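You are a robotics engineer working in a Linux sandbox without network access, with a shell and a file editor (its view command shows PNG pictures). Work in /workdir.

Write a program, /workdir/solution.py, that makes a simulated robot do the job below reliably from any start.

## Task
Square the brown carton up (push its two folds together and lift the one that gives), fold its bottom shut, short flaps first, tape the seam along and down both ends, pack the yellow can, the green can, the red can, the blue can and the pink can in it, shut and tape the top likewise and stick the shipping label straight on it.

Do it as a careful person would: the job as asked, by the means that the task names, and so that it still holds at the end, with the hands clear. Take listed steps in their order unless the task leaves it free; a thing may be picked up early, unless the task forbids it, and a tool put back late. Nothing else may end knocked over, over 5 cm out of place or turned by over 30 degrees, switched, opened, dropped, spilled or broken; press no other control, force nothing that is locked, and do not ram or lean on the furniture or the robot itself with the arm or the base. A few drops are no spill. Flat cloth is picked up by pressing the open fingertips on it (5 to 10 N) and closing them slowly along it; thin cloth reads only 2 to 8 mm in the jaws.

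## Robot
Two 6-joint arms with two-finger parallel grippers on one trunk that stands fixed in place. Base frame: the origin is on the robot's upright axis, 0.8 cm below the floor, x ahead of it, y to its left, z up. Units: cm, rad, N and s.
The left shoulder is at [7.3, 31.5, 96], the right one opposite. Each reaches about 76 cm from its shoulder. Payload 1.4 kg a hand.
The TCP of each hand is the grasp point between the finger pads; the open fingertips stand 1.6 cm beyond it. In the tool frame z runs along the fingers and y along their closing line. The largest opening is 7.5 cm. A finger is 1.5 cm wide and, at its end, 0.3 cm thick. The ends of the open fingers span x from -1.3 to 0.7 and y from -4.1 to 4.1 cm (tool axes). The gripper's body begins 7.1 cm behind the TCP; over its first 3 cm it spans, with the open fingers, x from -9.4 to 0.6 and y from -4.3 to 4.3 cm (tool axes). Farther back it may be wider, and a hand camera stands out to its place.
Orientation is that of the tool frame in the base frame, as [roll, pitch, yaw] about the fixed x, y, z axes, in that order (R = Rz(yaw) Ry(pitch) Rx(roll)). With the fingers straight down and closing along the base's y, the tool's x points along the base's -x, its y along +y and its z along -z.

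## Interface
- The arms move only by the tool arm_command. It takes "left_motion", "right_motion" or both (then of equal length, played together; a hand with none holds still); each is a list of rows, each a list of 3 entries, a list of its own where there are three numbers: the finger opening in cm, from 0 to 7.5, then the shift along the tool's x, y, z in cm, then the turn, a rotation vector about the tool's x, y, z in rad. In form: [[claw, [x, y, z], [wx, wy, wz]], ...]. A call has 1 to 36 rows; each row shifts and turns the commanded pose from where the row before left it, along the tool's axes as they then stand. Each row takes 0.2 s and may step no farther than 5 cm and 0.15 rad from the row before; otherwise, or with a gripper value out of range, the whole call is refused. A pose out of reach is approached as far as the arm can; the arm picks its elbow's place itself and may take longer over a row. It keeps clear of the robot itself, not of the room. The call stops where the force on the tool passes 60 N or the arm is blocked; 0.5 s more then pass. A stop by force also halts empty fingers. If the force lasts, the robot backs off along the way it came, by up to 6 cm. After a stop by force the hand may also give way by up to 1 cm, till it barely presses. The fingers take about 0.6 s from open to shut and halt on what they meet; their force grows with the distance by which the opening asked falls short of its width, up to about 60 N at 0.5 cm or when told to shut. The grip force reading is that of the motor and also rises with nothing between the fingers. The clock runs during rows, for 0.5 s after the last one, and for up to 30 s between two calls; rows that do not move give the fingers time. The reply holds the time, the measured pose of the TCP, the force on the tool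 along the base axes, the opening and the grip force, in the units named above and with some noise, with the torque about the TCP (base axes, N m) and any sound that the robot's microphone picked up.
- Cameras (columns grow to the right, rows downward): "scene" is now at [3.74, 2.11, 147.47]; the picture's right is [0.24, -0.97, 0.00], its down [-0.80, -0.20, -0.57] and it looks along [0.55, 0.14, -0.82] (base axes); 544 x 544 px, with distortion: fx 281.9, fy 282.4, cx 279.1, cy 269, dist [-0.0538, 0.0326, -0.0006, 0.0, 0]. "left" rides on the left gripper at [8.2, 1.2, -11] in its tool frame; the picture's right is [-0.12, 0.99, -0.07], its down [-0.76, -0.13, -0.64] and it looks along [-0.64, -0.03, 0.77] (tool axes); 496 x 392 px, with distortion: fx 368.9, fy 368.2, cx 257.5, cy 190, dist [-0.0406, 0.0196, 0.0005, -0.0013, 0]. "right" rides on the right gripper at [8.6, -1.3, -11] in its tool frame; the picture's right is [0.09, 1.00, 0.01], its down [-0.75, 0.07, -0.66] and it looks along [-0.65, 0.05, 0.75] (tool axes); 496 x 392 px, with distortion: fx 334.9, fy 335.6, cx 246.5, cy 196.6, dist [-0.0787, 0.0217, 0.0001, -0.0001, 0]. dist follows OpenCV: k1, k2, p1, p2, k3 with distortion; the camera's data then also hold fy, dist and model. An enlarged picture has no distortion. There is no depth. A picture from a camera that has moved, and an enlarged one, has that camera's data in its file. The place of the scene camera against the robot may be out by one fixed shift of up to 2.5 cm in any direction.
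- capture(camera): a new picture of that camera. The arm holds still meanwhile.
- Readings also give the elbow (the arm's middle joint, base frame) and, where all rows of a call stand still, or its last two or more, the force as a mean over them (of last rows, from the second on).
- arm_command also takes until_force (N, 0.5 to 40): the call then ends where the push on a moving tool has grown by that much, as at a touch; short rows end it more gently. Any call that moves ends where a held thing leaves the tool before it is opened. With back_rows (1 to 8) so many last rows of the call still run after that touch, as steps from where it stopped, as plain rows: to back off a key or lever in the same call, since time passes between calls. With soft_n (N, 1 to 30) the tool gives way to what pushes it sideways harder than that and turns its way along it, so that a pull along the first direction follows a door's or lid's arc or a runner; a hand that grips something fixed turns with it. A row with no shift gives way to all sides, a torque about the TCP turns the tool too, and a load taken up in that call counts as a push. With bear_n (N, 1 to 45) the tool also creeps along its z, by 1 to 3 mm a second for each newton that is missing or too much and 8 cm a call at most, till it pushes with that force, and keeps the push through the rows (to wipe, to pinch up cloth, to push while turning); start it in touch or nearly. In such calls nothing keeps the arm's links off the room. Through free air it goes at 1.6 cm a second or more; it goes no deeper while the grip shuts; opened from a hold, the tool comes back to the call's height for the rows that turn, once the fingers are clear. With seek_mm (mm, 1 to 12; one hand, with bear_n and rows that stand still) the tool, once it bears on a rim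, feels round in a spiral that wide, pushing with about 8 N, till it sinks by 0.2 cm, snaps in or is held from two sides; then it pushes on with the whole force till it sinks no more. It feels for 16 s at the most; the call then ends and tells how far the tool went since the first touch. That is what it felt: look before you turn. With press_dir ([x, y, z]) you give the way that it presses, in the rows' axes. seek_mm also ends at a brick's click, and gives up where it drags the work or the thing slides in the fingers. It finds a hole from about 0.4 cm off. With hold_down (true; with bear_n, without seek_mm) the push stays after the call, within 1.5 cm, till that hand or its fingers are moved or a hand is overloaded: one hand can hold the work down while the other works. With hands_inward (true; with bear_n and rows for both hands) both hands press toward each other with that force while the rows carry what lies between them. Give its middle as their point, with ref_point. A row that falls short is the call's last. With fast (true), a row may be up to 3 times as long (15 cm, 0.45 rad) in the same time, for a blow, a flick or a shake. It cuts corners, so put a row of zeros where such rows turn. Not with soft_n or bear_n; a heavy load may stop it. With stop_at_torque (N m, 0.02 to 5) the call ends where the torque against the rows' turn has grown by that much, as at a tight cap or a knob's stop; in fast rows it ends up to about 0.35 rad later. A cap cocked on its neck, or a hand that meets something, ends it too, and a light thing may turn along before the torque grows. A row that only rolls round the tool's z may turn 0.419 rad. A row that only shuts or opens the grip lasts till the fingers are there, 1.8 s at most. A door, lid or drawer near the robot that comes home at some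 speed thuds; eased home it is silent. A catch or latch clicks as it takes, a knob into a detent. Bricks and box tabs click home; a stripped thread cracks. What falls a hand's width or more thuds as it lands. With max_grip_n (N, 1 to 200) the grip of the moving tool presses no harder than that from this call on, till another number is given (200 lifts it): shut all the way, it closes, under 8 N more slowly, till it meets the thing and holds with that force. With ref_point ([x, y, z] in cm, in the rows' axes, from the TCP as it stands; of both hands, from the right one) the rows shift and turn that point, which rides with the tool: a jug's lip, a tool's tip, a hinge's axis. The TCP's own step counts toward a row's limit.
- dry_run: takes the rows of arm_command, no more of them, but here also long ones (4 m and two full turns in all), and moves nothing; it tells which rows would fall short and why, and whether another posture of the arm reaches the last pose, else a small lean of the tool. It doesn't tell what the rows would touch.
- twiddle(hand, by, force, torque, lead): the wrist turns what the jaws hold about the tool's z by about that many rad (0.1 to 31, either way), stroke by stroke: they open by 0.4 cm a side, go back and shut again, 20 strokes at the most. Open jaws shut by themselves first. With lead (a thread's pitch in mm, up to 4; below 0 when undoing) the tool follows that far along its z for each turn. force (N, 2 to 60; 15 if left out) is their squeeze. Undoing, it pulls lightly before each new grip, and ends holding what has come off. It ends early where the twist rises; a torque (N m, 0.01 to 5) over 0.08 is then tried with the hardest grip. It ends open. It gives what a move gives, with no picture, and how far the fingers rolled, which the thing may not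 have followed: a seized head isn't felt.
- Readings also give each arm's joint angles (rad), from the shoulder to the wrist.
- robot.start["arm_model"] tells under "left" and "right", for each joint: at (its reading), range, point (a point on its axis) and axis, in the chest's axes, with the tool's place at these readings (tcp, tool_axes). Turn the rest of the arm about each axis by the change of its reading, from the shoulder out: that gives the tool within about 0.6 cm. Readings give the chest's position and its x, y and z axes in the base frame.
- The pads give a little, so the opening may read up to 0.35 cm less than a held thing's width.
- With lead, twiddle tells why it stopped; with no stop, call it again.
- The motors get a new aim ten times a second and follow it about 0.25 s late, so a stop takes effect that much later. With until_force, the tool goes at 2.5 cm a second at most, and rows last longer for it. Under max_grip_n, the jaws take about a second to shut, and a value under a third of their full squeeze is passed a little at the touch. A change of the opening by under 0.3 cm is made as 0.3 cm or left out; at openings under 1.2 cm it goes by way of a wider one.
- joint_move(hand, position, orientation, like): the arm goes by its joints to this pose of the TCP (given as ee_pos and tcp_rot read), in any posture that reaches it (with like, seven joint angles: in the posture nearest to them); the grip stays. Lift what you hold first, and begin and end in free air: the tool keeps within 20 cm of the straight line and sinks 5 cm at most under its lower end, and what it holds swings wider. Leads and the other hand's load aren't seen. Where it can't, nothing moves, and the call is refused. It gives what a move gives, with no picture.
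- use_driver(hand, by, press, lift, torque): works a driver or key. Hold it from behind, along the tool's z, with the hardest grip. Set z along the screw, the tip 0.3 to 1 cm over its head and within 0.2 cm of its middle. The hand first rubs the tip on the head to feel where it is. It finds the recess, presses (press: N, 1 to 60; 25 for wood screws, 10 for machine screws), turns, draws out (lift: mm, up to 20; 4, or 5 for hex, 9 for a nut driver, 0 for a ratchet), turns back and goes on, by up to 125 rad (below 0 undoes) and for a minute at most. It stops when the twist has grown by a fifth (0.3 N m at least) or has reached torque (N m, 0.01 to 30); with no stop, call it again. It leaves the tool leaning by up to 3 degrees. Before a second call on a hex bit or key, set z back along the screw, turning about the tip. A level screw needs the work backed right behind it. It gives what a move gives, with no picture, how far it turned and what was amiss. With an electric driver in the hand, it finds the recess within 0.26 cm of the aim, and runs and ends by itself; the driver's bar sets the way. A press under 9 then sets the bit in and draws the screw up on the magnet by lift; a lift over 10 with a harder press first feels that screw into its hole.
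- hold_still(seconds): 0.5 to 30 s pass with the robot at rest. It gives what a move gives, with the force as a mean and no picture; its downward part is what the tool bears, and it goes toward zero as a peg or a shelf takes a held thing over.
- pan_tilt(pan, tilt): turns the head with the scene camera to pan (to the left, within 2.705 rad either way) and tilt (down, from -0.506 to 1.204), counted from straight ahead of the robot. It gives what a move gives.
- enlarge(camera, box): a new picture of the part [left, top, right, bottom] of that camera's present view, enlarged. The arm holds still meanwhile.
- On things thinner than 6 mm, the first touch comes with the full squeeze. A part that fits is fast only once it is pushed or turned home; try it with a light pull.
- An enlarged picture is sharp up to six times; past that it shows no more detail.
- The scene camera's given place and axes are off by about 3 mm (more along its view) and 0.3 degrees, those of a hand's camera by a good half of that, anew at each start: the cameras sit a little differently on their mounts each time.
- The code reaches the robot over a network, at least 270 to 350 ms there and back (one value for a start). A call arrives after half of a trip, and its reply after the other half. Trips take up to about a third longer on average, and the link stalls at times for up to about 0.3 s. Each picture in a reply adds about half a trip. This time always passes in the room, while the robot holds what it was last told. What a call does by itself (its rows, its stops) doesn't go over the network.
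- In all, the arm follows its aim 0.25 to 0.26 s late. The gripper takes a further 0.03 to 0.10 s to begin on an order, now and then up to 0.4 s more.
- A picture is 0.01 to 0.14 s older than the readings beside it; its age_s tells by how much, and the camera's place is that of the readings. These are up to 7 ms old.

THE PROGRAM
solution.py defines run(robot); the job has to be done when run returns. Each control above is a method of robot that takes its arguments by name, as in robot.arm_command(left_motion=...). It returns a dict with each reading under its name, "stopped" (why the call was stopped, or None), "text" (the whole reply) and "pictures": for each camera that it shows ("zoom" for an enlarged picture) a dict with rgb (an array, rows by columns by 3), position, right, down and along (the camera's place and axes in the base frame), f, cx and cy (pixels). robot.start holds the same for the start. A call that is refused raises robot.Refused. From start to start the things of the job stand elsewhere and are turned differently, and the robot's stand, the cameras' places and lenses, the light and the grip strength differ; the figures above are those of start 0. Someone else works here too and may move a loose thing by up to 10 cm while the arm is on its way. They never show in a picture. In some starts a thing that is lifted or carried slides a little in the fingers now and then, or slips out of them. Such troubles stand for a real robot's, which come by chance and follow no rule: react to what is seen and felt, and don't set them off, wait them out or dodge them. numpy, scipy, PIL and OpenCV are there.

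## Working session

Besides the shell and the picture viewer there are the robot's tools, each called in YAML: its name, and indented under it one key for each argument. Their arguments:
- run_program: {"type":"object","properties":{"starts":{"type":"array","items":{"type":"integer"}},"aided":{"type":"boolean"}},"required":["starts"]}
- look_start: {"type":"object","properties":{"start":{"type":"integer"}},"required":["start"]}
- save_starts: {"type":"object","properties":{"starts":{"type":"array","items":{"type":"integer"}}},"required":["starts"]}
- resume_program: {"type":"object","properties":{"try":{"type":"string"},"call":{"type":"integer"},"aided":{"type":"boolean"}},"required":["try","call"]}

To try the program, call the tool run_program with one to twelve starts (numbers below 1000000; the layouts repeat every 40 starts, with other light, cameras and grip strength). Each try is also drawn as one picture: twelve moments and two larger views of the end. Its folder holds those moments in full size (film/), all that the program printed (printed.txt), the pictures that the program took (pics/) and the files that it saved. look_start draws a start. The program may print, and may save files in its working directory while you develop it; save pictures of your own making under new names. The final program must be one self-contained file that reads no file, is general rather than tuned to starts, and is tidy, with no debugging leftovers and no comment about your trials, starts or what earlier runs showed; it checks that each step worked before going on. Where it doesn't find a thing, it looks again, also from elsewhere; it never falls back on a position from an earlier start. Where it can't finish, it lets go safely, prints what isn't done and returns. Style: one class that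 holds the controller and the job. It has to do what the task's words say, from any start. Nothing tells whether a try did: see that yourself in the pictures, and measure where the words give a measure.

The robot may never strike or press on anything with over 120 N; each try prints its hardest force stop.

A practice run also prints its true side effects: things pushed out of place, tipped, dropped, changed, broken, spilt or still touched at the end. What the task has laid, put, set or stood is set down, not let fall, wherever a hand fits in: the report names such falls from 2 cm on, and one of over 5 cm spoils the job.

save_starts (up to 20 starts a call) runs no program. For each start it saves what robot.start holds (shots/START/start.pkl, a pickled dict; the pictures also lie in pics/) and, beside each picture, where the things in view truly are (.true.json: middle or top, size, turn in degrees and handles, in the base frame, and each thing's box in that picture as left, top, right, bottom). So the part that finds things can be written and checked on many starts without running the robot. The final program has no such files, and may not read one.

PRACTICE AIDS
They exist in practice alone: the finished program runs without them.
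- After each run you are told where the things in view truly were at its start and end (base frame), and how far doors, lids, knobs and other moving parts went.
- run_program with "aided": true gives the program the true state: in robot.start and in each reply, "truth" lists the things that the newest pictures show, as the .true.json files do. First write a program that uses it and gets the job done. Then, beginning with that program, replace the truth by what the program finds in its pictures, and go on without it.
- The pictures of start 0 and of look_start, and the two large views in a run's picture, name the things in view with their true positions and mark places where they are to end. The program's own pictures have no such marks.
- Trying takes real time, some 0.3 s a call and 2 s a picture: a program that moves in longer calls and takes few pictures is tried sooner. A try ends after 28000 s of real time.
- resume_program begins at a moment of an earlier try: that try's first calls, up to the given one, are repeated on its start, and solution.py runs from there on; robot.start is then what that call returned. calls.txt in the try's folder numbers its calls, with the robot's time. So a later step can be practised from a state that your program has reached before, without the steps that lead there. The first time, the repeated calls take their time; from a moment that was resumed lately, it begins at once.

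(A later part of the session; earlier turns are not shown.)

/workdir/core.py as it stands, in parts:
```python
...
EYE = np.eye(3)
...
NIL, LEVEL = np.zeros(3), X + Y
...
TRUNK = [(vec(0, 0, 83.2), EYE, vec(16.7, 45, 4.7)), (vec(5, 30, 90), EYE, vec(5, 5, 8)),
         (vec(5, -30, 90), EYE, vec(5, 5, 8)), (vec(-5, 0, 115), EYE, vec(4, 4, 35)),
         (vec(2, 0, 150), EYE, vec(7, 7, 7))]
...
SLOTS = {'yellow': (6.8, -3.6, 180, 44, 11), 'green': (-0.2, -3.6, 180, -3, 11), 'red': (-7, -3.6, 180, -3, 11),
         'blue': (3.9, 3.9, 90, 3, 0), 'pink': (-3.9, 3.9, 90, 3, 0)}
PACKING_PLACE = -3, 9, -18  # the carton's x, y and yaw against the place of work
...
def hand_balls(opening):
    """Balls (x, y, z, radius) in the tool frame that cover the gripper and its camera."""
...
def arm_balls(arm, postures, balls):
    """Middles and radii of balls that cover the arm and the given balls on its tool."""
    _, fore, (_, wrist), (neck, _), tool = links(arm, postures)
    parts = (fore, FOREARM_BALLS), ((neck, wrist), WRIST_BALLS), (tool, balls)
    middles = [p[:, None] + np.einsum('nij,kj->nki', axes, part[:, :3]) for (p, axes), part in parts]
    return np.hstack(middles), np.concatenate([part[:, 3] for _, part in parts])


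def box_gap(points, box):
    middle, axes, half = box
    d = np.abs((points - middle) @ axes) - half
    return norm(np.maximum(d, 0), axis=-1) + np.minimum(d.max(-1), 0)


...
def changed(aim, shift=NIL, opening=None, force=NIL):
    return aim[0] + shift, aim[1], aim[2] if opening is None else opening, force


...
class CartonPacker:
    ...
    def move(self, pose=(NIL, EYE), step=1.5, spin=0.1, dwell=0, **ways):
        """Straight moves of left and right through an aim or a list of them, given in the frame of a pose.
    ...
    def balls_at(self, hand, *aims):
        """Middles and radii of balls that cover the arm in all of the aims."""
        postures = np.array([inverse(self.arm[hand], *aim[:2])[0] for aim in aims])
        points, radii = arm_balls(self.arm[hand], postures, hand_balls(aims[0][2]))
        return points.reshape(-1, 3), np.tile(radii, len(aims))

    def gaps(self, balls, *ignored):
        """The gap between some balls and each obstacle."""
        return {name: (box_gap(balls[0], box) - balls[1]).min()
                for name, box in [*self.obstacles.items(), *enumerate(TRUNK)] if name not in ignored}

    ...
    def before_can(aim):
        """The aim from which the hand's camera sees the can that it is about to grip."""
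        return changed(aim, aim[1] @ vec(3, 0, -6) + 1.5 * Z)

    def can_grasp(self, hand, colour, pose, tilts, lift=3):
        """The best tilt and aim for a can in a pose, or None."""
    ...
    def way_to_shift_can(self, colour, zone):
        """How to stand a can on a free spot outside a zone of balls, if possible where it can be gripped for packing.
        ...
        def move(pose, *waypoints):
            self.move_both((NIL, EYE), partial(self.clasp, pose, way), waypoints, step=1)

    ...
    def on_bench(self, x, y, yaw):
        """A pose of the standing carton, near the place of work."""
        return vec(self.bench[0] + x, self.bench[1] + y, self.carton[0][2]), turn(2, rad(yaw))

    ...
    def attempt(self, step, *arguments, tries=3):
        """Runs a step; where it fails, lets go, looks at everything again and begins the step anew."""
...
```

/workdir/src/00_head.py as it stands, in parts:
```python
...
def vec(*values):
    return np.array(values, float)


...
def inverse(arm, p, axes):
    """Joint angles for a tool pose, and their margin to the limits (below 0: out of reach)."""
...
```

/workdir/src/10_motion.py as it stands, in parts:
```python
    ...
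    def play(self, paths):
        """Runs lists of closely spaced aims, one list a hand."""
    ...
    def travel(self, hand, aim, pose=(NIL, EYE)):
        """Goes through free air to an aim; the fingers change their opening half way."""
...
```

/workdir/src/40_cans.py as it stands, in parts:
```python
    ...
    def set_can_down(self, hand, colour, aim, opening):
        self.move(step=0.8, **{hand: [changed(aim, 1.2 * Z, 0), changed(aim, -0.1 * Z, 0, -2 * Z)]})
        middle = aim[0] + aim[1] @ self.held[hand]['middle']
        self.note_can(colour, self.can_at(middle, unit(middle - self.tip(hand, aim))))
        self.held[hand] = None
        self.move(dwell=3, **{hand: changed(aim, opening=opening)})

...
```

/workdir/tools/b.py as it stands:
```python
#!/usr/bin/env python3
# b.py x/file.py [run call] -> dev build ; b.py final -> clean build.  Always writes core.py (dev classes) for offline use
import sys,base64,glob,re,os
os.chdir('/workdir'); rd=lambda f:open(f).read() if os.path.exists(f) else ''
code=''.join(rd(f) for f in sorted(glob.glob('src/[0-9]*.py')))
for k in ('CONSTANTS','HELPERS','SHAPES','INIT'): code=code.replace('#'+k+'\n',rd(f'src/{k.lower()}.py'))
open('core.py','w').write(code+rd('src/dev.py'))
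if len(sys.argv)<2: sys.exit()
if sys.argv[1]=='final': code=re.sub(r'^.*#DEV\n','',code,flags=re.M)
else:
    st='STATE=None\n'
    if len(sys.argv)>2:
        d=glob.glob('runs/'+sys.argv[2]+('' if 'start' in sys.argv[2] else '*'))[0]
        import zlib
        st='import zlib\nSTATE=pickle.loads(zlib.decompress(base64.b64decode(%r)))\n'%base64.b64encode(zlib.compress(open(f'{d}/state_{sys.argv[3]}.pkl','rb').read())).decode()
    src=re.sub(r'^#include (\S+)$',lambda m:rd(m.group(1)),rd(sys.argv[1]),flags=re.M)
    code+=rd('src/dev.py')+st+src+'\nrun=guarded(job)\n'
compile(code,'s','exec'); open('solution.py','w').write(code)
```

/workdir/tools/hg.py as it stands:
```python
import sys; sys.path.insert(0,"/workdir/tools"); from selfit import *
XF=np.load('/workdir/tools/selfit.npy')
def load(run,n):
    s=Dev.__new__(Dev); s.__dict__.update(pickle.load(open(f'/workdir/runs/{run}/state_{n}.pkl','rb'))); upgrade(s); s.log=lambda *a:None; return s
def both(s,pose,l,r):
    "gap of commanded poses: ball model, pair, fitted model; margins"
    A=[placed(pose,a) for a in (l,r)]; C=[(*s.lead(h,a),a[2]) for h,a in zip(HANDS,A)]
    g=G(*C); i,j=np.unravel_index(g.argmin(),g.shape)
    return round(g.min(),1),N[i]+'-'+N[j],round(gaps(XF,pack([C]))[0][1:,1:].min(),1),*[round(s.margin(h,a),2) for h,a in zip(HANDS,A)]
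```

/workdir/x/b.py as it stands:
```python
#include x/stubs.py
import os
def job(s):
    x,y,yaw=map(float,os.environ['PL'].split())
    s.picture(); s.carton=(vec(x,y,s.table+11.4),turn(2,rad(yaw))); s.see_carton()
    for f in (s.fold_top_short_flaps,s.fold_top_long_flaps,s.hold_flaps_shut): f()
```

```bash
cd /workdir; grep -n "red can\|TROUBLE" runs/127_start368/log.txt | head -8 | cut -c1-150; grep -E "^ *34[3-7]" runs/127_start368/calls.txt | cut -c1-260; cat src/10_motion.py | grep -v "#DEV"
```

```text
25:[93] SEARCH red can
26:[95] see red can [33.   29.1  79.5   0.    0.    2.65  9.  ] 0.75 off [-0.2 -0.   0.2  0. ]
36:[102] see red can [33.1  29.1  79.5   0.    0.    2.65  8.77] 0.77 off [-0.1  0.  -0.   0. ]
43:[115] see red can [33.3  28.8  79.4   0.    0.    2.75  8.87] 0.78 off [ 0.1 -0.3  0.1  0. ]
46:[119] TROUBLE the red can slipped out of the hand
51:[131] SEARCH red can
52:[133] see red can [ 26.    25.2   81.5  212.     1.     2.75   8.87] 0.73 off [-0.3  0.2  0.1 90. ]
163:[347] TROUBLE a move failed: stopped in row 15 (left hand): the force on the tool passed its limit at 63 N (the readings are from after the stop);
343 715.0 s arm_command
344 717.5 s arm_command
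345 721.0 s arm_command
346 724.9 s arm_command
347 726.1 s joint_move

    # ------------------------------------------------------------------ readings

    def call(self, name, **arguments):
        reply = getattr(self.robot, name)(**arguments)
        self.reading.update(reply)
        self.sounds += ''.join(sound + ' ' for sound in re.findall(r'\b(rip|snap)\b', reply['text']))
        return reply

    def opening(self, hand):
        return self.reading[hand + '_opening']

    def read_pose(self, hand):
        return (vec(*self.reading[hand + '_ee_pos']),
                Rotation.from_euler('xyz', self.reading[hand + '_tcp_rot']).as_matrix())

    def joint_error(self, hand, q):
        """What the joints' readings lack: zero errors, sag and play."""
        neck, axes = links(ARMS[hand], q)[3]
        lever = jacobian(ARMS[hand], q, neck + axes @ vec(1, 0, 6))[2]
        return self.joint_offset[hand] - JOINT_SAG * lever - JOINT_PLAY * self.last_way[hand]

    def joints(self, hand):
        q = inverse(ARMS[hand], *self.read_pose(hand))[0]
        return q + self.joint_error(hand, q)

    def pose(self, hand):
        return forward(self.arm[hand], self.joints(hand))

    def tip(self, hand, pose=None):
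        """The point that works: between the fingertips, or on the thing held."""
        p, axes = (pose or self.pose(hand))[:2]
        return p + axes @ (self.held[hand]['tip'] if self.held[hand] else FINGERTIP)

    def lag(self, hand):
        """Where the working point is, seen from where it is meant to be."""
        return self.tip(hand) - self.tip(hand, self.aim[hand])

    # ------------------------------------------------------------------ motion

    def take_over(self, hand, opening, reset=False):
        """Goes on from where the hand is. The robot does so after a stop; else it has to be reset."""
        self.commanded[hand] = self.read_pose(hand)
        if reset:
            with suppress(self.robot.Refused):
                self.call('joint_move', hand=hand, position=self.reading[hand + '_ee_pos'],
                          orientation=self.reading[hand + '_tcp_rot'])
        self.posture[hand] = self.joints(hand)
        self.aim[hand] = (*self.pose(hand), float(np.clip(opening, 0, 7.5)), NIL)

    def within_reach(self, hand, aim):
        """The aim, leant a little about its working point if the arm would hardly reach it otherwise."""
        def leant(spin):
            return tip + rotation(spin) @ (aim[0] - tip), rotation(spin) @ aim[1], *aim[2:]

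        tip, lean = self.tip(hand, aim), NIL
        for _ in range(6):
            margin = self.margin(hand, leant(lean))
            if margin > 0.09:
                break
            slope = vec(*[self.margin(hand, leant(lean + 0.01 * axis)) - margin for axis in EYE]) / 0.01
            lean = lean + slope * (0.1 - margin) / (slope @ slope + 1e-6)
            lean = lean / max(norm(lean) / 0.4, 1)
        return leant(lean)

    def lead(self, hand, aim):
        """The pose to command so that the soft joints reach the aim against friction, load and force."""
        p, axes, _, force = self.within_reach(hand, aim)
        q = np.clip(inverse(self.arm[hand], p, axes)[0], JOINT_LOW, JOINT_HIGH)
        friction = vec(4.5, 0.39 * norm((p - axes @ WRIST_TO_TCP - ARMS[hand][1])[:2]), 10, 8, 7, 7) / 1000
        self.last_way[hand] = np.clip(self.last_way[hand] + 2 * (q - self.posture[hand]) / friction, -1, 1)
        self.posture[hand], self.aim[hand] = q, aim
        torque = force @ jacobian(self.arm[hand], q, self.tip(hand, aim))
        if self.held[hand]:
            torque += self.held[hand]['weight'] * jacobian(self.arm[hand], q, p + axes @ self.held[hand]['middle'])[2]
        q = q - self.joint_error(hand, q) + friction * self.last_way[hand] + torque / JOINT_STIFFNESS
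        q[2] = max(q[2], 0.3)
        return forward(ARMS[hand], np.clip(q, JOINT_LOW + 0.02, JOINT_HIGH - 0.02))

    def rows_for(self, aims):
        """Rows of arm_command that take the hands on to their next aims."""
        steps = {}
        for hand, aim in aims.items():
            p, axes = self.commanded[hand]
            self.commanded[hand] = new = self.lead(hand, aim)
            steps[hand] = (float(aim[2]), (new[0] - p) @ axes, rotvec_of(axes.T @ new[1]))
        n = 1 + int(max(max(norm(shift) / 4.9, norm(spin) / 0.148) for _, shift, spin in steps.values()))
        return [{hand: [opening, (shift @ rotation(spin * i / n) / n).tolist(), (spin / n).tolist()]
                 for hand, (opening, shift, spin) in steps.items()} for i in range(n)]

    def play(self, paths):
        """Runs lists of closely spaced aims, one list a hand."""
        aims = [dict(zip(paths, step)) for step in zip(*paths.values())]
        rows, done = [], 0
        while rows or done < len(aims):
            while done < len(aims) and len(rows) < 36:
                rows += [(done, row) for row in self.rows_for(aims[done])]
                done += 1
            batch, rows = rows[:36], rows[36:]
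            reply = self.call('arm_command', **{h + '_motion': [row[h] for _, row in batch] for h in paths})
            trouble = reply['stopped'] or ('out of reach' if 'out of reach' in reply['text'] else None)
            if trouble:
                loss = re.search(r'row (\d+) \((\w+) hand\): the held thing left', trouble)
                for hand in paths:
                    self.take_over(hand, batch[0][1][hand][0], not loss)
                if not loss:
                    raise RuntimeError(f'a move failed: {trouble}')
                if self.held[loss[2]]:
                    name, self.held[loss[2]] = self.held[loss[2]]['name'], None
                    raise RuntimeError(f'the {name} slipped out of the hand')
                rows, done = [], min(batch[min(int(loss[1]), len(batch)) - 1][0] + 1, len(aims) - 1)

    def move(self, pose=(NIL, EYE), step=1.5, spin=0.1, dwell=0, **ways):
        """Straight moves of left and right through an aim or a list of them, given in the frame of a pose.

        Step and spin are the most for a row; dwell is a number of rows at rest after the move.
        """
        ways = {hand: [self.aim[hand]] + [placed(pose, aim) for aim in (way if isinstance(way, list) else [way])]
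                for hand, way in ways.items()}
        paths = {hand: [] for hand in ways}
        for k in range(1, max(map(len, ways.values()))):
            legs = {hand: (way[min(k, len(way)) - 1], way[min(k, len(way) - 1)]) for hand, way in ways.items()}
            n = 1 + int(max(max(norm(b[0] - a[0]) / step, norm(rotvec_of(a[1].T @ b[1])) / spin,
                                norm(b[3] - a[3]) / 3) for a, b in legs.values()) - 1e-6)
            for hand, (a, b) in legs.items():
                paths[hand] += [(*between(a, b, t), b[2], a[3] + (b[3] - a[3]) * t) for t in np.arange(1, n + 1) / n]
        self.play({hand: path + path[-1:] * dwell for hand, path in paths.items()})

    def move_both(self, pose, aim_of, waypoints, **options):
        """Both hands through aim_of(hand, *waypoint)."""
        self.move(pose, **{hand: [aim_of(hand, *w) for w in waypoints] for hand in HANDS}, **options)

    def expect(self, trouble, *hands, within=2.2):
        """Fails if something has kept a hand from its aim."""
        if any(norm(self.lag(hand)) > within for hand in hands):
            raise RuntimeError(trouble)

    def catch_up(self):
        """Leads both hands on along the table by as much as they trail, till they are where they were meant to be."""
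        goals = {hand: self.tip(hand, self.aim[hand]) for hand in HANDS}
        for _ in range(3):
            short = {hand: (goals[hand] - self.tip(hand)) * LEVEL for hand in HANDS}
            if max(map(norm, short.values())) < 0.8:
                break
            self.move(step=0.7, **{hand: changed(aim, short[hand], force=aim[3]) for hand, aim in self.aim.items()})

    def nudge(self, hand, shift, step=1.5):
        self.move(step=step, **{hand: changed(self.aim[hand], shift)})

    def grip(self, opening, *hands):
        self.move(dwell=2, **{hand: changed(self.aim[hand], opening=opening) for hand in hands})

    def margin(self, hand, *aims):
        """How far the joints stay from their limits in all of the aims."""
        return min(inverse(self.arm[hand], *aim[:2])[1] for aim in aims)

    def balls_at(self, hand, *aims):
        """Middles and radii of balls that cover the arm in all of the aims."""
        postures = np.array([inverse(self.arm[hand], *aim[:2])[0] for aim in aims])
        points, radii = arm_balls(self.arm[hand], postures, hand_balls(aims[0][2]))
        return points.reshape(-1, 3), np.tile(radii, len(aims))

    def gaps(self, balls, *ignored):
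        """The gap between some balls and each obstacle."""
        return {name: (box_gap(balls[0], box) - balls[1]).min()
                for name, box in [*self.obstacles.items(), *enumerate(TRUNK)] if name not in ignored}

    def clearance(self, hand, postures, opening):
        """Least gap from the arm and its load to the other arm, the trunk and the obstacles.

        The wrist also has to stay ahead of the shoulder, or the arm would swing round.
        """
        def balls(h, w):
            return np.vstack([hand_balls(w)] + ([self.held[h]['balls']] if self.held[h] else []))

        other, postures = OTHER[hand], np.atleast_2d(postures)
        (shoulder, upper), _, _, (neck, _), _ = links(self.arm[hand], postures)
        points, radii = arm_balls(self.arm[hand], postures, balls(hand, opening))
        others, their_radii = arm_balls(self.arm[other], self.posture[other][None], balls(other, self.aim[other][2]))
        gap = (norm(points[:, :, None] - others[0], axis=-1) - their_radii).min(-1) - 1
        for box in TRUNK + list(self.obstacles.values()):
            gap = np.minimum(gap, box_gap(points, box))
        return np.minimum((gap - radii).min(1), np.cross(neck - shoulder, upper[:, :, 1])[:, 2] - 6)

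    def route(self, hand, start, goal, opening):
        """Postures that lead from start to goal round the obstacles."""
        def distance(a, b):
            return norm((a - b) * JOINT_LEVER, axis=-1)

        def free(a, b):
            q = np.linspace(a, b, int(distance(a, b) / 2) + 2)
            needed = np.minimum(ends[0] + 0.15 * distance(q, start), ends[1] + 0.15 * distance(q, goal)) - 0.2
            return (self.clearance(hand, q, opening) > np.minimum(2.5, needed)).all()

        ends = self.clearance(hand, [start, goal], opening)
        if free(start, goal):
            return [start, goal]
        random = np.random.default_rng(int(self.reading['t']))
        trees, found = ([[start]], [[goal]]), []
        for i in range(2000):
            q = start + (goal - start) * random.uniform(-0.1, 1.1)
            q = q + random.normal(size=6) * random.uniform(2, 12 + i / 40) / JOINT_LEVER
            q = np.clip(q, JOINT_LOW + vec(0.1, 0.1, 0.5, 0.1, 0.1, 0.1), JOINT_HIGH - 0.1)
            if self.clearance(hand, q, opening)[0] < 2.5:
                continue
            grown = []
            for tree in trees:
                for path in tree[:1] + sorted(tree[1:], key=lambda branch: distance(branch[-1], q))[:1]:
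                    if free(path[-1], q):
                        tree.append(path + [q])
                        grown.append(tree[-1])
                        break
            if len(grown) == 2:
                found.append(np.array(grown[0] + grown[1][-2::-1]))
            if found and i > 80:
                return min(found, key=lambda way: distance(way[1:], way[:-1]).sum())
        raise RuntimeError(f'the {hand} arm finds no free way')

    def travel(self, hand, aim, pose=(NIL, EYE)):
        """Goes through free air to an aim; the fingers change their opening half way."""
        goal, margin = inverse(self.arm[hand], *self.within_reach(hand, placed(pose, aim))[:2])
        if margin < 0:
            raise RuntimeError(f'the {hand} arm does not reach')
        before = self.aim[hand][2]
        way = self.route(hand, self.posture[hand], goal, max(aim[2], before))
        poses = []
        for a, b in zip(way, way[1:]):
            p, axes = forward(self.arm[hand], np.linspace(a, b, 21))
            spins = rotvec_of(axes[:-1].transpose(0, 2, 1) @ axes[1:])
            n = 1 + int(20 * max(norm(np.diff(p, axis=0), axis=1).max() / 4.3, norm(spins, axis=1).max() / 0.13))
            poses += zip(*forward(self.arm[hand], np.linspace(a, b, n + 1)[1:]))
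        self.play({hand: [(*pose, before if i < len(poses) // 2 else aim[2], NIL) for i, pose in enumerate(poses)]})

    def park(self, *hands):
        for hand in hands:
            if norm(self.posture[hand] - PARKED) > 0.1:
                self.travel(hand, (*forward(self.arm[hand], PARKED), 0 if self.held[hand] else 7.5, NIL))
```

```bash
cd /workdir; ls runs/127_start368/film; cat > /tmp/a.py <<'E'
import sys; sys.path.insert(0,"/workdir/tools")
from hg import *; from o import *
for n in (338,382,406):
    s=load('127_start368',n)
    place = s.on_bench(*PACKING_PLACE); zone = vec(place[0] - 6 * Z), vec(11)
    hand,colour,tilt,goal,free=s.way_to_shift_can('red',zone)
    a=s.can_grasp(hand,colour,s.cans['red'],[tilt])[1]; e=s.can_grasp(hand,colour,goal,[tilt])[1]
    print(n,hand,tilt,s.cans['red'][0],s.cans['red'][1][:,2],'goal',goal[0],'table',s.table)
    print(' start',a[0],a[1][:,2],a[1][:,0],' end',e[0],e[1][:,2],e[1][:,0],inverse(s.arm[hand],*e[:2]))
    print({k:round(float(v),1) for k,v in s.gaps(s.balls_at(hand,e),colour).items() if v<6})
    print({k:b[0].round(1).tolist() for k,b in s.obstacles.items() if k in SLOTS})
E
python3 /tmp/a.py | cut -c1-230; grep -n "def hand_balls" -A12 src/*.py | cut -d- -f3- | cut -c1-170; grep -n "^TRUNK\|^BODY\|^HAND_\|^ARM_B\|^JOINT_STIFF" -A2 src/00_head.py | cut -c1-170
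```

```text
00_0s.png
01_45s.png
02_127s.png
03_157s.png
04_211s.png
05_416s.png
06_514s.png
07_710s.png
08_784s.png
09_927s.png
10_1276s.png
11_1367s.png
338 left -90 [22.21 22.79 77.62] [-0.85 -0.53  0.  ] goal [25.78 31.84 77.62] table 74.86733436661578
 start [25.5  24.87 78.62] [-0.  0. -1.] [-0.85 -0.53 -0.  ]  end [27.89 28.56 78.6 ] [-0.16 -0.09 -0.98] [-0.5   0.87 -0.  ] (array([ 0.14,  0.32,  2.34,  0.64,  1.45, -0.92]), np.float64(0.7163894976143199))
{'table': 1.3, 'carton': 0.0, 'pink': 4.6}
{'pink': [34.7, 39.1, 79.4], 'red': [26.0, 25.2, 77.8], 'blue': [38.0, 50.0, 79.4]}
382 left -90 [23.03 21.53 77.62] [-0.82 -0.57  0.  ] goal [25.78 31.84 77.62] table 74.86733436661578
 start [26.15 23.88 78.6 ] [ 0.1  -0.14 -0.99] [-0.82 -0.57 -0.  ]  end [27.89 28.56 78.6 ] [-0.16 -0.09 -0.98] [-0.5   0.87 -0.  ] (array([ 0.14,  0.32,  2.34,  0.64,  1.45, -0.92]), np.float64(0.7163894976143199))
{'table': 1.3, 'carton': 0.9, 'pink': 4.6}
{'pink': [34.7, 39.1, 79.4], 'blue': [38.0, 50.0, 79.4], 'red': [26.7, 24.0, 77.6]}
406 left -90 [23.03 21.53 77.62] [-0.82 -0.57  0.  ] goal [27.78 29.84 77.62] table 74.86733436661578
 start [26.15 23.88 78.6 ] [ 0.1  -0.14 -0.99] [-0.82 -0.57 -0.  ]  end [29.89 26.56 78.6 ] [-0.16 -0.09 -0.98] [-0.5   0.87 -0.  ] (array([ 0.2 ,  0.39,  2.24,  0.67,  1.44, -0.85]), np.float64(0.8161402603727899))
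{'table': 1.3, 'carton': 0.4, 'pink': 5.3}
{'pink': [34.7, 39.1, 79.4], 'blue': [38.0, 50.0, 79.4], 'red': [26.7, 24.0, 77.6]}
src/00_head.py:121:def hand_balls(opening):
    """Balls (x, y, z, radius) in the tool frame that cover the gripper and its camera."""
    w = opening / 2
    half = np.array([(-0.3, w + 0.1, 0.8, 0.9), (-1, w + 0.2, -1.5, 1.5), (-1.8, w + 0.4, -4.3, 2.3),
                     (-5, w + 0.6, -6, 2), (-1.7, 2, -9, 2.9), (-7, 2, -9, 2.9)])
    middle = [(-4.4, 0, -13, 3.5), (-4.4, 0, -17, 4.5), (8.6, 0, -11.7, 2.5), (3.5, 0, -11.5, 1.6)]
    return np.vstack([middle, half, half * vec(1, -1, 1, 1)])


def arm_balls(arm, postures, balls):
    """Middles and radii of balls that cover the arm and the given balls on its tool."""
    _, fore, (_, wrist), (neck, _), tool = links(arm, postures)
    parts = (fore, FOREARM_BALLS), ((neck, wrist), WRIST_BALLS), (tool, balls)
33:JOINT_STIFFNESS = vec(80, 80, 80, 10, 10, 10)
34-JOINT_SAG = rad(vec(0, 1.0, 0.33, 2.9, 3.3, 0))
35-JOINT_PLAY = rad(vec(0.17, 0.04, 0, 0, 0.15, 0.05))
--
43:TRUNK = [(vec(0, 0, 83.2), EYE, vec(16.7, 45, 4.7)), (vec(5, 30, 90), EYE, vec(5, 5, 8)),
44-         (vec(5, -30, 90), EYE, vec(5, 5, 8)), (vec(-5, 0, 115), EYE, vec(4, 4, 35)),
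45-         (vec(2, 0, 150), EYE, vec(7, 7, 7))]
```

```bash
cd /workdir; cat > /tmp/e.py <<'E'
import sys; sys.path.insert(0,'tools'); from ed import *
sub('src/40_cans.py',
"""        self.move(step=0.8, **{hand: [changed(aim, 1.2 * Z, 0), changed(aim, -0.1 * Z, 0, -2 * Z)]})
""",
"""        way = [changed(aim, height * Z, 0) for height in (1.6, 1.1, 0.8, 0.55, 0.3, 0.1)]
        self.move(step=1, **{hand: way + [changed(aim, -0.1 * Z, 0, -2 * Z)]})
""")
E
python3 /tmp/e.py; grep -B7 -A1 "TROUBLE" runs/127_start365/log.txt | cut -c1-200; echo; grep -B6 -A1 TROUBLE runs/127_start377/log.txt | cut -c1-160; n=$(grep -n "CHECKPOINT long" runs/127_start377/log.txt | head -1 | cut -d: -f1); sed -n "$n,+26p" runs/127_start377/log.txt | cut -c1-150
```

```text
[369] see carton [ 37.9   8.8  84.6 -18.   91.    0.    0.    0.    0. ] 0.9 T ft1 lw87
[373] in TRUE babo=90 frbo=90 frto=1 lebo=90 lewa=87 ([35.4, 1.7, 78.8], 162.0, 90) [37.8, 9.0, 73.9]
[373] in | l [42.9 11.3 76.4] lag [ 0.1 -0.1  0.2] F [-0.  0. -0.] w 4.94
[373] expect the blue can does not go into the carton [ 0.1 -0.1  0.2]
[375] set | l [42.3 11.4 80.1] lag [-0.5  0.1 -0.6] F [-0.  0.  2.] w 5.85
[376] CHECKPOINT pack_can pink t 758.1
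[377] TEXT left hand out of reach, approached as far as the arm can: row 17 (row 17: the arm would meet the robot's body; short by 0.4 cm and 0.017 rad)
[378] TROUBLE a move failed: out of reach
[386] SEARCH carton
--
[389] see carton [  59.1   12.5   84.6   14.    91.  -210.    50.     8.     5. ] 0.68 T 
[389] spill 0.19
[390] see carton [  41.1   71.5   84.6  -46.    90.    95.   -10.  -210.    12. ] 0.85 T 
[390] spill 0.38
[391] see carton [ 37.9   8.8  84.6 -18.   91.   -1.    1.    0.    0. ] 0.96 T 
[391] CHECKPOINT pack_can pink t 775.8
[392] TEXT left hand out of reach, approached as far as the arm can: row 7 (row 7: the arm would meet the robot's body; short by 0.5 cm and 0.017 rad)
[393] TROUBLE a move failed: out of reach
[401] SEARCH carton

[327] in | l [36.6  5.6 77. ] lag [-0.2 -0.1 -0.2] F [0. 0. 0.] w 5.37
[327] expect the green can does not go into the carton [-0.2 -0.1 -0.2]
[329] set | l [36.8  6.8 81. ] lag [-0.4 -0.  -0.6] F [1. 0. 2.] w 6.27
[330] CHECKPOINT pack_can red t 675.6
[332] see red can [55.3  53.   78.2   0.    0.    2.75  9.29] 0.57 off [ 0.3 -0.2 -0.1  0. ]
[333] see red can [55.1  53.1  78.2   0.    0.    2.75  9.29] 0.82 off [ 0.1 -0.1 -0.1  0. ]
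[333] TROUBLE the red can is out of reach
[339] LEANT 22.92
[472] CHECKPOINT long t 967.8
[475] see carton [39.3  5.2 85.   9.  93.  90.  90.  46.  -3. ] 0.94 T bt-1 ft48 lt89 rt85
[475] way 0 12.0
[477] short [ 0.5 -0.1 -0. ] [-0.3 -0.1 -0. ]
[479] see carton [ 41.3  -0.2  85.  -12.   93.   90.   90.   48.   -3. ] 0.95 T bt-1 ft48 lt89 rt84
[483] see carton [ 41.4  -0.2  85.  -11.   94.   90.   90.   48.   -3. ] 0.95 T bt-1 ft48 lt89 lw87 rt84
[486] crease 20 5.5 0.8 [-0.1  0.7 -0.5] [-0.4 -0.3 -0.3]
[487] crease 32 6.3 0.4 [-0.2  0.6 -0.7] [-0.4 -0.3 -0.3]
[488] crease 48 6.7 0.0 [-0.2  0.6 -0.8] [-0.3 -0.3 -0.3]
[489] crease 68 6.7 -0.4 [-0.3  0.6 -0.9] [-0.3 -0.4 -0.3]
[490] expect a long flap does not fold [-0.3  0.4  0.1]
[492] see carton [ 41.5  -0.1  85.  -12.   94.   90.   90.   51.   46. ] 0.95 T bt48 ft53 lt89 lw87 rt89
[492] CHECKPOINT tape  t 1024.8
[494] see tape gun [ 41.7 -35.1  76.4 -88. ] 0.96 off [ 0.2 -0.6 -0.1  0.3]
[499] pivot 0.86 0.8
[501] see carton [ 41.6  -0.   85.  -12.   93.   90.   90.   51.   48. ] 0.77 T bt48 ft53 lt89 rt89
[502] expect the long flaps do not go down [-0.8  0.  -0.7]
[503] see carton [ 41.6  -0.   85.  -12.   93.   90.   90.   90.   90. ] 0.78 T bt90 ft90 lt90 rt90
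[506] roll [11.5 -6.   8.  -6. ] at [11.32 -0.12 -5.86] F [-6.  1. -1.] lean 8 rips 1
[507] roll [11.32 -1.5  14.   -4.5   1.  ] at [11.48  0.59 -0.77] F [-4. -0. -0.] lean 15 rips 2
[508] roll [11.48 -1.1  14.   -4.5   0.7 ] at [11.05  0.81 -0.06] F [-4. -0. -1.] lean 14 rips 0
[509] roll [11.48 -0.75 14.   -2.5   0.7 ] at [10.96  0.69  0.41] F [-1.  1. -1.] lean 14 rips 0
[510] roll [11.48 -0.4  14.   -2.5   0.7 ] at [10.83  0.65  0.54] F [-1.  0. -1.] lean 14 rips 0
[511] roll [11.48 -0.05 14.   -2.5   0.7 ] at [10.48  0.61  0.74] F [-1.  1. -1.] lean 13 rips 0
[512] roll [11.48  0.3  14.   -2.5   0.7 ] at [9.49 0.44 0.83] F [-1.  1. -2.] lean 11 rips 0
[513] roll [10.28  0.93 14.  ] at [ 9.81 -0.02  1.05] F [ 1.  1. -2.] lean 13 rips 0
[514] roll [10.28  0.95 14.    0.   -5.5 ] at [ 9.71 -0.19  0.66] F [ 1.  1. -6.] lean 12 rips 1
```

```bash
cd /workdir; tail -14 runs/127_start377/log.txt | cut -c1-150; grep "pink" runs/127_start365/log.txt | cut -c1-150; cat src/70_label.py | grep -v "#DEV"; cat > /tmp/a.py <<'E'
import sys; sys.path.insert(0,"/workdir/tools")
from hg import *; from o import *
s=load('127_start365',376)
print(s.cans['pink'][0])
g=s.can_grasp('left','pink',s.cans['pink'],[3],12); print(g)
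for a in (g[1],s.before_can(g[1])): print(inverse(s.arm['left'],*a[:2]),{k:round(float(v),1) for k,v in s.gaps(s.balls_at('left',a),'pink').items() if v<6})
E
python3 /tmp/a.py
```

```text
[535] CHECKPOINT put_gun_back  t 1127.0
[535] CHECKPOINT lay_label  t 1127.0
[538] see label on its feeder [ 65.8 -20.1  81.  -34. ] 0.97 off [ 0.  -0.1 -0.1  0.7]
[538] plan [42.    6.   84.99] 22.0 -1 30
[541] see carton [ 41.3  -0.   85.  -12.   93.   90.   90.   90.   90. ] 0.97 T bt90 ft90 lt90 rt90
[541] way 0 12.0
[543] short [-0.5 -0.2 -0. ] [ 0.6 -0.1 -0. ]
[545] see carton [42.3  6.2 85.  18.  93.  90.  90.  90.  90. ] 0.97 T bt90 ft90 lt90 lw87 rt90
[549] see label on its feeder [ 65.8 -20.1  81.  -34. ] 0.75 off [ 0.  -0.1 -0.1  0.7]
[554] see label [ 65.8 -20.1  81.  -34. ] 0.0 off [  1.7  -1.2 -10.8  -0.3]
[556] see carton [42.2  6.2 85.  18.  94.  90.  90.  90.  90. ] 0.38 T bt90 ft90 lt90 lw87 rt90
[563] CHECKPOINT press_label  t 1207.7
[582] see label [43.3  3.5 85.  18. ] 0.96 off [ 0.2 -0.1 -0.1  0.4]
[582] CHECKPOINT end t 1268.3
[98] SEARCH pink can
[100] see pink can [41.8  21.8  77.8   0.    0.    2.65  9.  ] 0.74 off [ 0.5 -0.1 -0.2  0. ]
[105] see pink can [41.6  21.6  77.8   0.    0.    2.44  9.15] 0.81 off [ 0.3 -0.3 -0.   0. ]
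[105] place [42.    4.   73.33] -105.0 {'leaflet': 1.0, 'gun roll': 1.4, 'feeder': 1.8, 'yellow': 1.0, 'green': -2.7, 'red': -2.4, 'pink': -2.7}
[125] see pink can [41.8  21.3  77.9   0.    0.    2.54  9.16] 0.84 off [ 0.5 -0.6 -0.   0. ]
[376] CHECKPOINT pack_can pink t 758.1
[391] CHECKPOINT pack_can pink t 775.8
[406] CHECKPOINT pack_can pink t 796.6
[408] see pink can [26.2  32.3  77.7   0.    0.    2.54  9.16] 0.81 off [ 0.7 -0.2 -0.   0. ]
[418] expect the pink can does not go into the carton [0.2 0.1 0.3]

    # ------------------------------------------------------------------ the label

    @staticmethod
    def at_label(camera, pitch, opening):
        """The aim (label frame) with one finger over and one under the label's free end."""
        return touch(vec(1.4 - LABEL[0] / 2, 0, -0.15), turn(1, rad(pitch)) @ frame(X, camera * Y), opening)

    def laying_label(self, camera, droop, opening=0):
        """The aim (frame of the label's place) that has the far end of the drooping label on the carton."""
        return touch(5 * X - turn(1, rad(droop)) @ X * 9.5, self.at_label(camera, 22, 0)[1], opening)

    def label_plan(self):
        """The carton's pose, the side of the right hand's camera and its pitch that suit the feeder's place."""
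        def worth(plan):
            pose, camera, pitch = plan
            pinch = self.at_label(camera, pitch, 2.5)
            aims = [placed(self.label, changed(pinch, way)) for way in (NIL, -4 * X, 10 * Z)]
            points, radii = self.balls_at('right', *aims)
            carton = pose[0] - HEIGHT / 2 * Z, pose[1], vec(LENGTH, WIDTH, HEIGHT) / 2 + 0.3
            gap = min(*self.gaps((points, radii), 'feeder', 'carton').values(), (box_gap(points, carton) - radii).min())
            if pose is not self.carton:
                clasping = self.balls_at('right', self.clasp(pose, 1, 'right', 1))
                gap = min(gap, *self.gaps(clasping, 'carton').values())
            margin = self.margin('right', *aims, *[placed(pose, self.laying_label(camera, droop)) for droop in (8, 50)])
            return min(margin, 0.2) + min(gap, 0.7) / 5 - pitch / 200 - apart(pose, self.carton) / 300

        poses = [self.carton] + [self.on_bench(1, y, 22) for y in (3, 6, 9)]
        return max(product(poses, (-1, 1), (30, 38)), key=worth)

    def take_label(self):
        self.park(*HANDS)
        self.see_label()
        pose, camera, pitch = self.label_plan()
        self.slide_carton(pose)
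        self.park('left')
        aim = self.at_label(camera, pitch, 2.5)
        for _ in range(4):
            before = self.label
            self.travel('right', changed(aim, vec(-4, 0, 0.6)), self.label)
            self.see_label()
            if norm(self.label[0] - before[0]) < 1.5 and self.aim['right'][2] == aim[2]:
                self.move(self.label, 0.7, right=aim)
                self.move(self.label, 0.3, right=changed(aim, 0.8 * Z, 0), dwell=2)
                self.move(self.label, 1, right=changed(aim, vec(-1, 0, 14), 0))
                balls = vec((-2, 0, -1.5), (2, -2, -3), (2, 2, -3), (1, -2, -5), (1, 2, -5)) - aim[0]
                self.held['right'] = {'name': 'label', 'tip': FINGERTIP, 'weight': 0, 'middle': NIL, 'camera': camera,
                                      'balls': np.c_[balls @ aim[1], [4] * 5]}
                if not self.label_lies_at(self.label, 1.5):
                    return
                self.held['right'] = None
        raise RuntimeError('the label could not be taken')

    def label_place(self):
        return self.carton[0] - 3 * self.carton[1][:, 1], self.carton[1]

    @staticmethod
    def dab(x, y, height=0, force=0, lean=0.35):
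        """The left hand's aim (frame of the label's place) for pressing the label on."""
        return touch(vec(x, y, height + 0.3), frame(vec(0.08, -lean, -1), Y), 3, -force * Z)

    def lay_label(self):
        """Lays it on a long flap from its far end on, and pins it with the left hand while the right one lets go."""
        if self.label is None:
            return
        if not self.held['right']:
            self.take_label()
        lay, pin = partial(self.laying_label, self.held['right']['camera']), partial(self.dab, 3, 1.5, lean=0.65)
        self.approach(right=lambda: changed(lay(36), vec(0, -3, 5)))
        place = self.label_place()
        self.move(place, 0.7, right=[lay(droop) for droop in (36, 28, 20, 14, 8)])
        self.held['right'] = self.label = None
        self.travel('left', pin(6), place)
        self.move(place, 1, left=[pin(), pin(0, 9)], dwell=1)
        self.move(place, 0.5, right=[changed(lay(8, 1.5), way) for way in (0.7 * Z, vec(-5, 0, 1.5))])
        self.nudge('right', vec(0, -3, 4))
        self.park('right')
        self.move(place, left=[pin(), pin(3)])

    def press_label(self):
        place = self.label_place()
        self.travel('left', self.dab(3, 0, 4), place)
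        for y, x in product((0, -2.5, 2.5), (3.2, 1.6, 0, -1.6, -3.2)):
            down = [self.dab(x, y, 1.2), self.dab(x, y), self.dab(x, y, 0, 12)]
            self.move(place, left=down + down[::-1])
        self.nudge('left', 6 * Z)
        self.park('left')
        if not self.label_lies_at(place, 3.5):
            raise RuntimeError('the label does not lie straight on the carton')

[26.   32.   82.28]
(3, (array([25.95, 31.99, 81.12]), array([[-0.98, -0.17,  0.05],
       [-0.17,  0.98,  0.01],
       [-0.05,  0.  , -1.  ]]), 7.5, array([0., 0., 0.])))
(array([-0.11,  0.11,  2.46,  0.54,  1.57,  0.07]), np.float64(0.5972428130045104)) {0: 2.0, 1: 4.4}
(array([-0.1 , -0.2 ,  2.4 ,  0.91,  1.57,  0.08]), np.float64(0.6303353703094969)) {0: 4.8, 1: 1.5}
```

```bash
cd /workdir; grep -h "out of reach, appr" runs/1[0-2]*/log.txt /dev/null -H | sed 's/runs.//; s/log.txt//; s/out of reach, approached as far as the arm can//; s/TEXT//' | cut -c1-170 | tail -24; cat > /tmp/a.py <<'E'
import sys,re; sys.path.insert(0,"/workdir/tools")
from hg import *; from o import *
R=[]
for f in sorted(glob.glob('/workdir/runs/1[0-9][0-9]_*/p*l.pkl')):
    n=int(os.path.basename(f)[1:4])
    if n<80: continue
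    c=pickle.load(open(f,'rb')); q=c['q']['left']
    P,r=arm_balls(c['state']['arm']['left'],q[None],hand_balls(c['w']['left']))
    g=[(box_gap(P[0],b)-r) for b in TRUNK[:2]]
    R.append((g[0].min(),g[1].min(),g[0].argmin(),g[1].argmin(),f.split('/')[-2],n,q))
for k in (0,1):
    for r in sorted(R,key=lambda r:r[k])[:8]: print(k,np.round(r[:4],1),*r[4:])
print(len(R))
E
python3 /tmp/a.py
```

```text
101_start216/:[460]  right hand : row 14 (row 14: the arm would meet the other arm; short by 0.8 cm and 0.087 rad)
101_start216/:[464]  right hand : row 2 (row 2: the arm would meet the other arm; short by 1.0 cm and 0.0 rad)
101_start216/:[488]  right hand : row 14 (row 14: the arm would meet the other arm; short by 0.5 cm and 0.052 rad)
101_start216/:[492]  right hand : row 1 (row 1: the arm would meet the other arm; short by 0.7 cm and 0.0 rad)
101_start216/:[516]  right hand : row 14 (row 14: the arm would meet the other arm; short by 0.6 cm and 0.052 rad)
101_start216/:[520]  right hand : row 2 (row 2: the arm would meet the other arm; short by 1.2 cm and 0.0 rad)
101_start231/:[503]  right hand : row 1 (row 1: the arm would meet the other arm; short by 0.8 cm and 0.017 rad)
101_start231/:[507]  right hand : row 1 (row 1: the arm would meet the other arm; short by 0.5 cm and 0.0 rad)
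106_start244/:[524]  right hand : row 8 (row 8: the arm would meet the robot's body; short by 1.6 cm and 0.07 rad)
106_start244/:[540]  right hand : row 17 (row 17: the arm would meet the robot's body; short by 1.3 cm and 0.087 rad)
106_start244/:[556]  right hand : row 17 (row 17: the arm would meet the robot's body; short by 1.2 cm and 0.087 rad)
107_start259/:[477]  right hand : row 2 (row 2: the arm would meet the robot's body; short by 1.1 cm and 0.017 rad)
107_start259/:[491]  right hand : row 22 (row 22: the arm would meet the robot's body; short by 0.4 cm and 0.052 rad)
108_start259/:[477]  right hand : row 5 (row 5: the arm would meet the robot's body; short by 0.9 cm and 0.0 rad)
108_start259/:[493]  right hand : row 6 (row 6: the arm would meet the robot's body; short by 1.2 cm and 0.0 rad)
108_start259/:[509]  right hand : row 6 (row 6: the arm would meet the robot's body; short by 1.1 cm and 0.0 rad)
109_start254/:[400]  left hand : row 13 (row 13: the arm would meet the robot's body; short by 0.7 cm and 0.052 rad)
114_start316/:[190]  right hand : row 1 (row 1: the arm would meet the robot's body; short by 1.3 cm and 0.0 rad)
114_start316/:[203]  right hand : row 22 (row 22: the arm would meet the robot's body; short by 2.8 cm and 0.122 rad)
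114_start316/:[216]  right hand : row 19 (row 19: the arm would meet the robot's body; short by 2.9 cm and 0.105 rad)
127_start365/:[377]  left hand : row 17 (row 17: the arm would meet the robot's body; short by 0.4 cm and 0.017 rad)
127_start365/:[392]  left hand : row 7 (row 7: the arm would meet the robot's body; short by 0.5 cm and 0.017 rad)
0 [ 0.3  0.5 12.  10. ] 126_start321 381 [ 0.13 -0.37  2.48  1.    1.59  0.47]
0 [ 0.6  0.8 12.  10. ] 107_start281 391 [ 0.14 -0.36  2.47  1.01  1.59  0.49]
0 [ 0.6  5.7 12.  10. ] 107_start272 414 [ 0.28 -0.2   2.39  1.01  1.53  0.8 ]
0 [ 1.4  8.7 10.   9. ] 107_start257 294 [ 0.47 -0.06  2.59  0.76  2.33  1.74]
0 [ 1.4 11.9 20.  20. ] 101_start216 355 [-1.12  0.11  2.34  0.79  0.83 -1.68]
0 [ 1.4 11.6 20.  20. ] 127_start336 295 [-1.11  0.1   2.35  0.77  0.83 -1.67]
0 [ 1.4 12.  20.  20. ] 114_start296 331 [-1.11  0.13  2.33  0.77  0.83 -1.66]
0 [ 1.5  5.3 13.  10. ] 100_start182 371 [-0.42 -0.16  2.41  0.86  1.61  0.63]
1 [ 0.3  0.5 12.  10. ] 126_start321 381 [ 0.13 -0.37  2.48  1.    1.59  0.47]
1 [ 0.6  0.8 12.  10. ] 107_start281 391 [ 0.14 -0.36  2.47  1.01  1.59  0.49]
1 [ 5.   1.7 12.  10. ] 127_start365 408 [-0.09 -0.2   2.39  0.9   1.57  0.09]
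1 [ 2.2  1.8 12.  10. ] 127_start374 354 [-0.51 -0.24  2.35  0.98  1.56 -0.33]
1 [ 1.5  2.2 12.  10. ] 106_start252 352 [-0.12 -0.3   2.46  0.96  1.6   0.57]
1 [ 5.   2.3 12.  10. ] 107_start259 356 [-0.09 -0.19  2.35  0.96  1.58  0.08]
1 [ 4.2  2.5 12.  10. ] 127_start366 425 [-0.37 -0.18  2.32  0.96  1.57 -0.02]
1 [ 3.5  3.1 18.  10. ] 106_start248 319 [-0.05 -0.22  2.35  1.08  1.58 -0.22]
1072
```

```bash
cd /workdir; cat > /tmp/e.py <<'E'
import sys; sys.path.insert(0,'tools'); from ed import *
sub('src/10_motion.py',
'''    def travel(self, hand, aim, pose=(NIL, EYE)):
        """Goes through free air to an aim; the fingers change their opening half way."""
''',
'''    def travel(self, hand, aim, pose=(NIL, EYE), tries=3):
        """Goes through free air to an aim, making up for rows that fall short. The fingers move half way there."""
''',
"""        self.play({hand: [(*pose, before if i < len(poses) // 2 else aim[2], NIL) for i, pose in enumerate(poses)]})
""",
"""        try:
            self.play({hand: [(*stop, before if i < len(poses) // 2 else aim[2], NIL) for i, stop in enumerate(poses)]})
        except RuntimeError as trouble:
            if tries == 1 or 'out of reach' not in str(trouble):
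                raise
            self.travel(hand, aim, pose, tries - 1)
""")
E
python3 /tmp/e.py
cat > x/pk.py <<'E'
def job(s):
    for colour in SLOTS:
        if colour not in s.packed: s.attempt(s.pack_can, colour, tries=4); break
E
python3 tools/b.py x/pk.py 127_start368 338; grep -B12 -A1 "TROUBLE" runs/127_start366/log.txt | cut -c1-170; grep -B8 -A1 "TROUBLE a short" runs/127_start372/log.txt | cut -c1-170
```

```text
[164] see carton [ 41.    4.2  74.5 -93.   56.    0.    0.    0.    0. ] 0.96 T lw55
[171] see carton [ 39.4  -1.2  93.1 -74.   58.    0.    0.    0.    0. ] 0.91 T bb5 lw61 rb-1
[171] CHECKPOINT true_carton_up  t 316.2
[174] see carton [ 39.3  -1.3  93.1 -74.   57.    0.    0.    0.    0. ] 0.94 T bb5 lw61 rb-1
[178] sheared TRUE babo=4 lebo=-1 lewa=135 ribo=4 ([32.1, -3.0, 88.4], -113.0, 93) [39.3, -6.2, 92.9]
[182] see carton [ 38.6   0.   93.1 -90.   89.    0.    0.    0.    0. ] 0.94 T bb4 lw88
[182] CHECKPOINT fold_bottom_short_flaps  t 339.6
[185] see carton [ 38.7   0.   93.1 -90.   89.    0.    0.    0.    0. ] 0.9 T bb4 ft2 lw88
[189] splayed TRUE babo=-13 frbo=-12 frto=1 lewa=95 ([30.2, -0.5, 87.5], -91.0, 81) [37.0, -0.6, 93.6]
[195] see carton [ 39.2   0.1  93.1 -91.   89.    0.    0.   -3.   -3. ] 0.95 T bb-2 fb-1 lw89
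[196] expect a short flap does not fold [0.9 0.  2.2] [ 1.3 -0.7  2.2]
[197] trouble TRUE babo=-3 frbo=-3 lebo=76 lewa=87 ribo=77 ([33.5, 0.2, 87.5], -91.0, 90) [41.2, 0.1, 92.4]
[197] TROUBLE a short flap does not fold
[206] SEARCH carton
[188] CHECKPOINT fold_bottom_short_flaps  t 325.3
[191] see carton [ 38.9  -0.1  92.3 -90.   89.    0.    0.    0.    0. ] 0.91 T bb4 bt2 lw88
[195] splayed TRUE babo=-14 bato=1 frbo=-12 lewa=96 ([29.4, -1.2, 86.9], -90.0, 80) [36.1, -1.2, 93.0]
[201] see carton [ 39.6  -0.6  92.3 -90.   90.    0.    0.   -3.   -3. ] 0.95 T bb-2 fb-2 lw90
[202] expect a short flap does not fold [0.8 0.3 1.8] [ 1.1 -0.5  1.8]
[205] see carton [ 39.9  -0.7  92.3 -91.   89.   42.   40.   -3.   -3. ] 0.9 T bb-2 fb-1 lb42 lw87 rb44
[206] expect a short flap does not go down [ 2.2 -1.9  3.5] [2.4 2.1 3.5]
[207] trouble TRUE babo=-2 frbo=-1 lebo=80 lewa=87 ribo=81 ([34.4, -0.5, 86.7], -91.0, 91) [42.1, -0.7, 91.6]
[207] TROUBLE a short flap does not go down
[216] SEARCH carton
```

resume_program:
  try: "127_start368"
  call: 338
  aided: true

```text
start 368: the program ran to its end; ended at 848 s after 75 calls; force stops 1, the hardest at 60 N; side effects: none; picture: runs/128_start368/film.png
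truly, at the start (base frame, cm): brown carton middle [39.5, 9.0, 75.0], turned -89.0 degrees; yellow can middle [56.9, 37.2, 79.2], turned 178.0 degrees; brown carton inside top [34.6, 9.0, 82.6], turned -89.0 degrees; green can middle [24.0, 31.6, 79.2], turned 72.0 degrees; red can middle [33.2, 29.1, 79.2], turned 147.0 degrees; blue can middle [55.2, 23.3, 79.2], turned 28.0 degrees; pink can middle [34.8, 39.0, 79.2], turned 38.0 degrees; shipping label middle [52.3, -36.3, 82.3], turned -89.0 degrees; red tape gun middle [34.5, -33.8, 77.7], turned -88.0 degrees; brown carton left bottom flap middle [30.5, 11.9, 75.6], turned to 0.0 degrees (shut 90.0, open 0.0); label feeder middle [54.9, -36.2, 78.5], turned -89.0 degrees; brown carton front bottom flap middle [30.1, 8.9, 75.0], turned to 0.0 degrees (shut 90.0, open 0.0); brown carton left wall middle [39.5, 12.0, 75.6], turned to 2.0 degrees (shut 90.0, open 0.0); brown carton right bottom flap middle [30.8, -9.1, 75.2], turned to -0.0 degrees (shut 90.0, open 0.0); brown carton left top flap middle [48.5, 12.2, 75.6], turned to 0.0 degrees (shut 90.0, open 0.0); brown carton right wall middle [39.8, -9.0, 75.2], turned to 2.0 degrees (shut 90.0, open 0.0)
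truly, at the end (base frame, cm): brown carton middle [37.7, 1.9, 80.5], turned 150.0 degrees; yellow can middle [44.9, 3.0, 79.9], turned 53.0 degrees; brown carton inside top [41.6, 8.5, 75.6], turned 150.0 degrees; green can middle [39.1, 5.8, 79.6], turned 87.0 degrees; red can middle [27.2, 27.3, 77.6], turned 30.0 degrees; blue can middle [37.5, 49.6, 79.2], turned -9.0 degrees; pink can middle [34.8, 39.0, 79.2], turned 38.0 degrees; shipping label middle [52.3, -36.3, 82.3], turned -89.0 degrees; brown carton right wall middle [32.1, 14.0, 80.5], turned to 87.4 degrees (shut 90.0, open 0.0); brown carton right top flap middle [32.1, 14.0, 89.5], turned to 1.5 degrees (shut 90.0, open 0.0); brown carton right bottom flap middle [35.4, 12.3, 75.4], turned to 90.4 degrees (shut 90.0, open 0.0); brown carton back wall middle [44.9, 15.4, 80.5], turned to 92.6 degrees (shut 90.0, open 0.0); brown carton back top flap middle [44.9, 15.4, 89.9], turned to 0.3 degrees (shut 90.0, open 0.0); brown carton back bottom flap middle [43.0, 12.1, 75.0], turned to 90.3 degrees (shut 90.0, open 0.0); brown carton front bottom flap middle [39.6, 5.2, 75.0], turned to 90.3 degrees (shut 90.0, open 0.0); brown carton front top flap middle [37.7, 1.9, 89.9], turned to 1.3 degrees (shut 90.0, open 0.0)
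truly, parts that move: brown carton left bottom flap turns from 90 (shut) to 0 (open) degrees: 0 at the start, -1 to 161.5 on the way, 90 at the end; brown carton front bottom flap turns from 90 (shut) to 0 (open) degrees: 0 at the start, -12 to 90.5 on the way, 90.3 at the end; brown carton left wall turns from 90 (shut) to 0 (open) degrees: 2 at the start, 2 to 135 on the way, 87.4 at the end; brown carton right bottom flap turns from 90 (shut) to 0 (open) degrees: -0 at the start, -7.2 to 160.9 on the way, 90.4 at the end; brown carton left top flap turns from 90 (shut) to 0 (open) degrees: 0 at the start, -1 to 0 on the way, -0.9 at the end; brown carton right wall turns from 90 (shut) to 0 (open) degrees: 2 at the start, 2 to 135 on the way, 87.4 at the end; brown carton back bottom flap turns from 90 (shut) to 0 (open) degrees: 0 at the start, -13.5 to 90.5 on the way, 90.3 at the end; brown carton back wall turns from 90 (shut) to 0 (open) degrees: 178 at the start, 45 to 178 on the way, 92.6 at the end
Trying again: a move failed: stopped in row 15 (left hand): the force on the tool passed its limit at 60 N (the readings are from after the stop); the commanded pose is now the measured one.
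Trying again: the red can slipped out of the hand.
Trying again: a move failed: out of reach.
```

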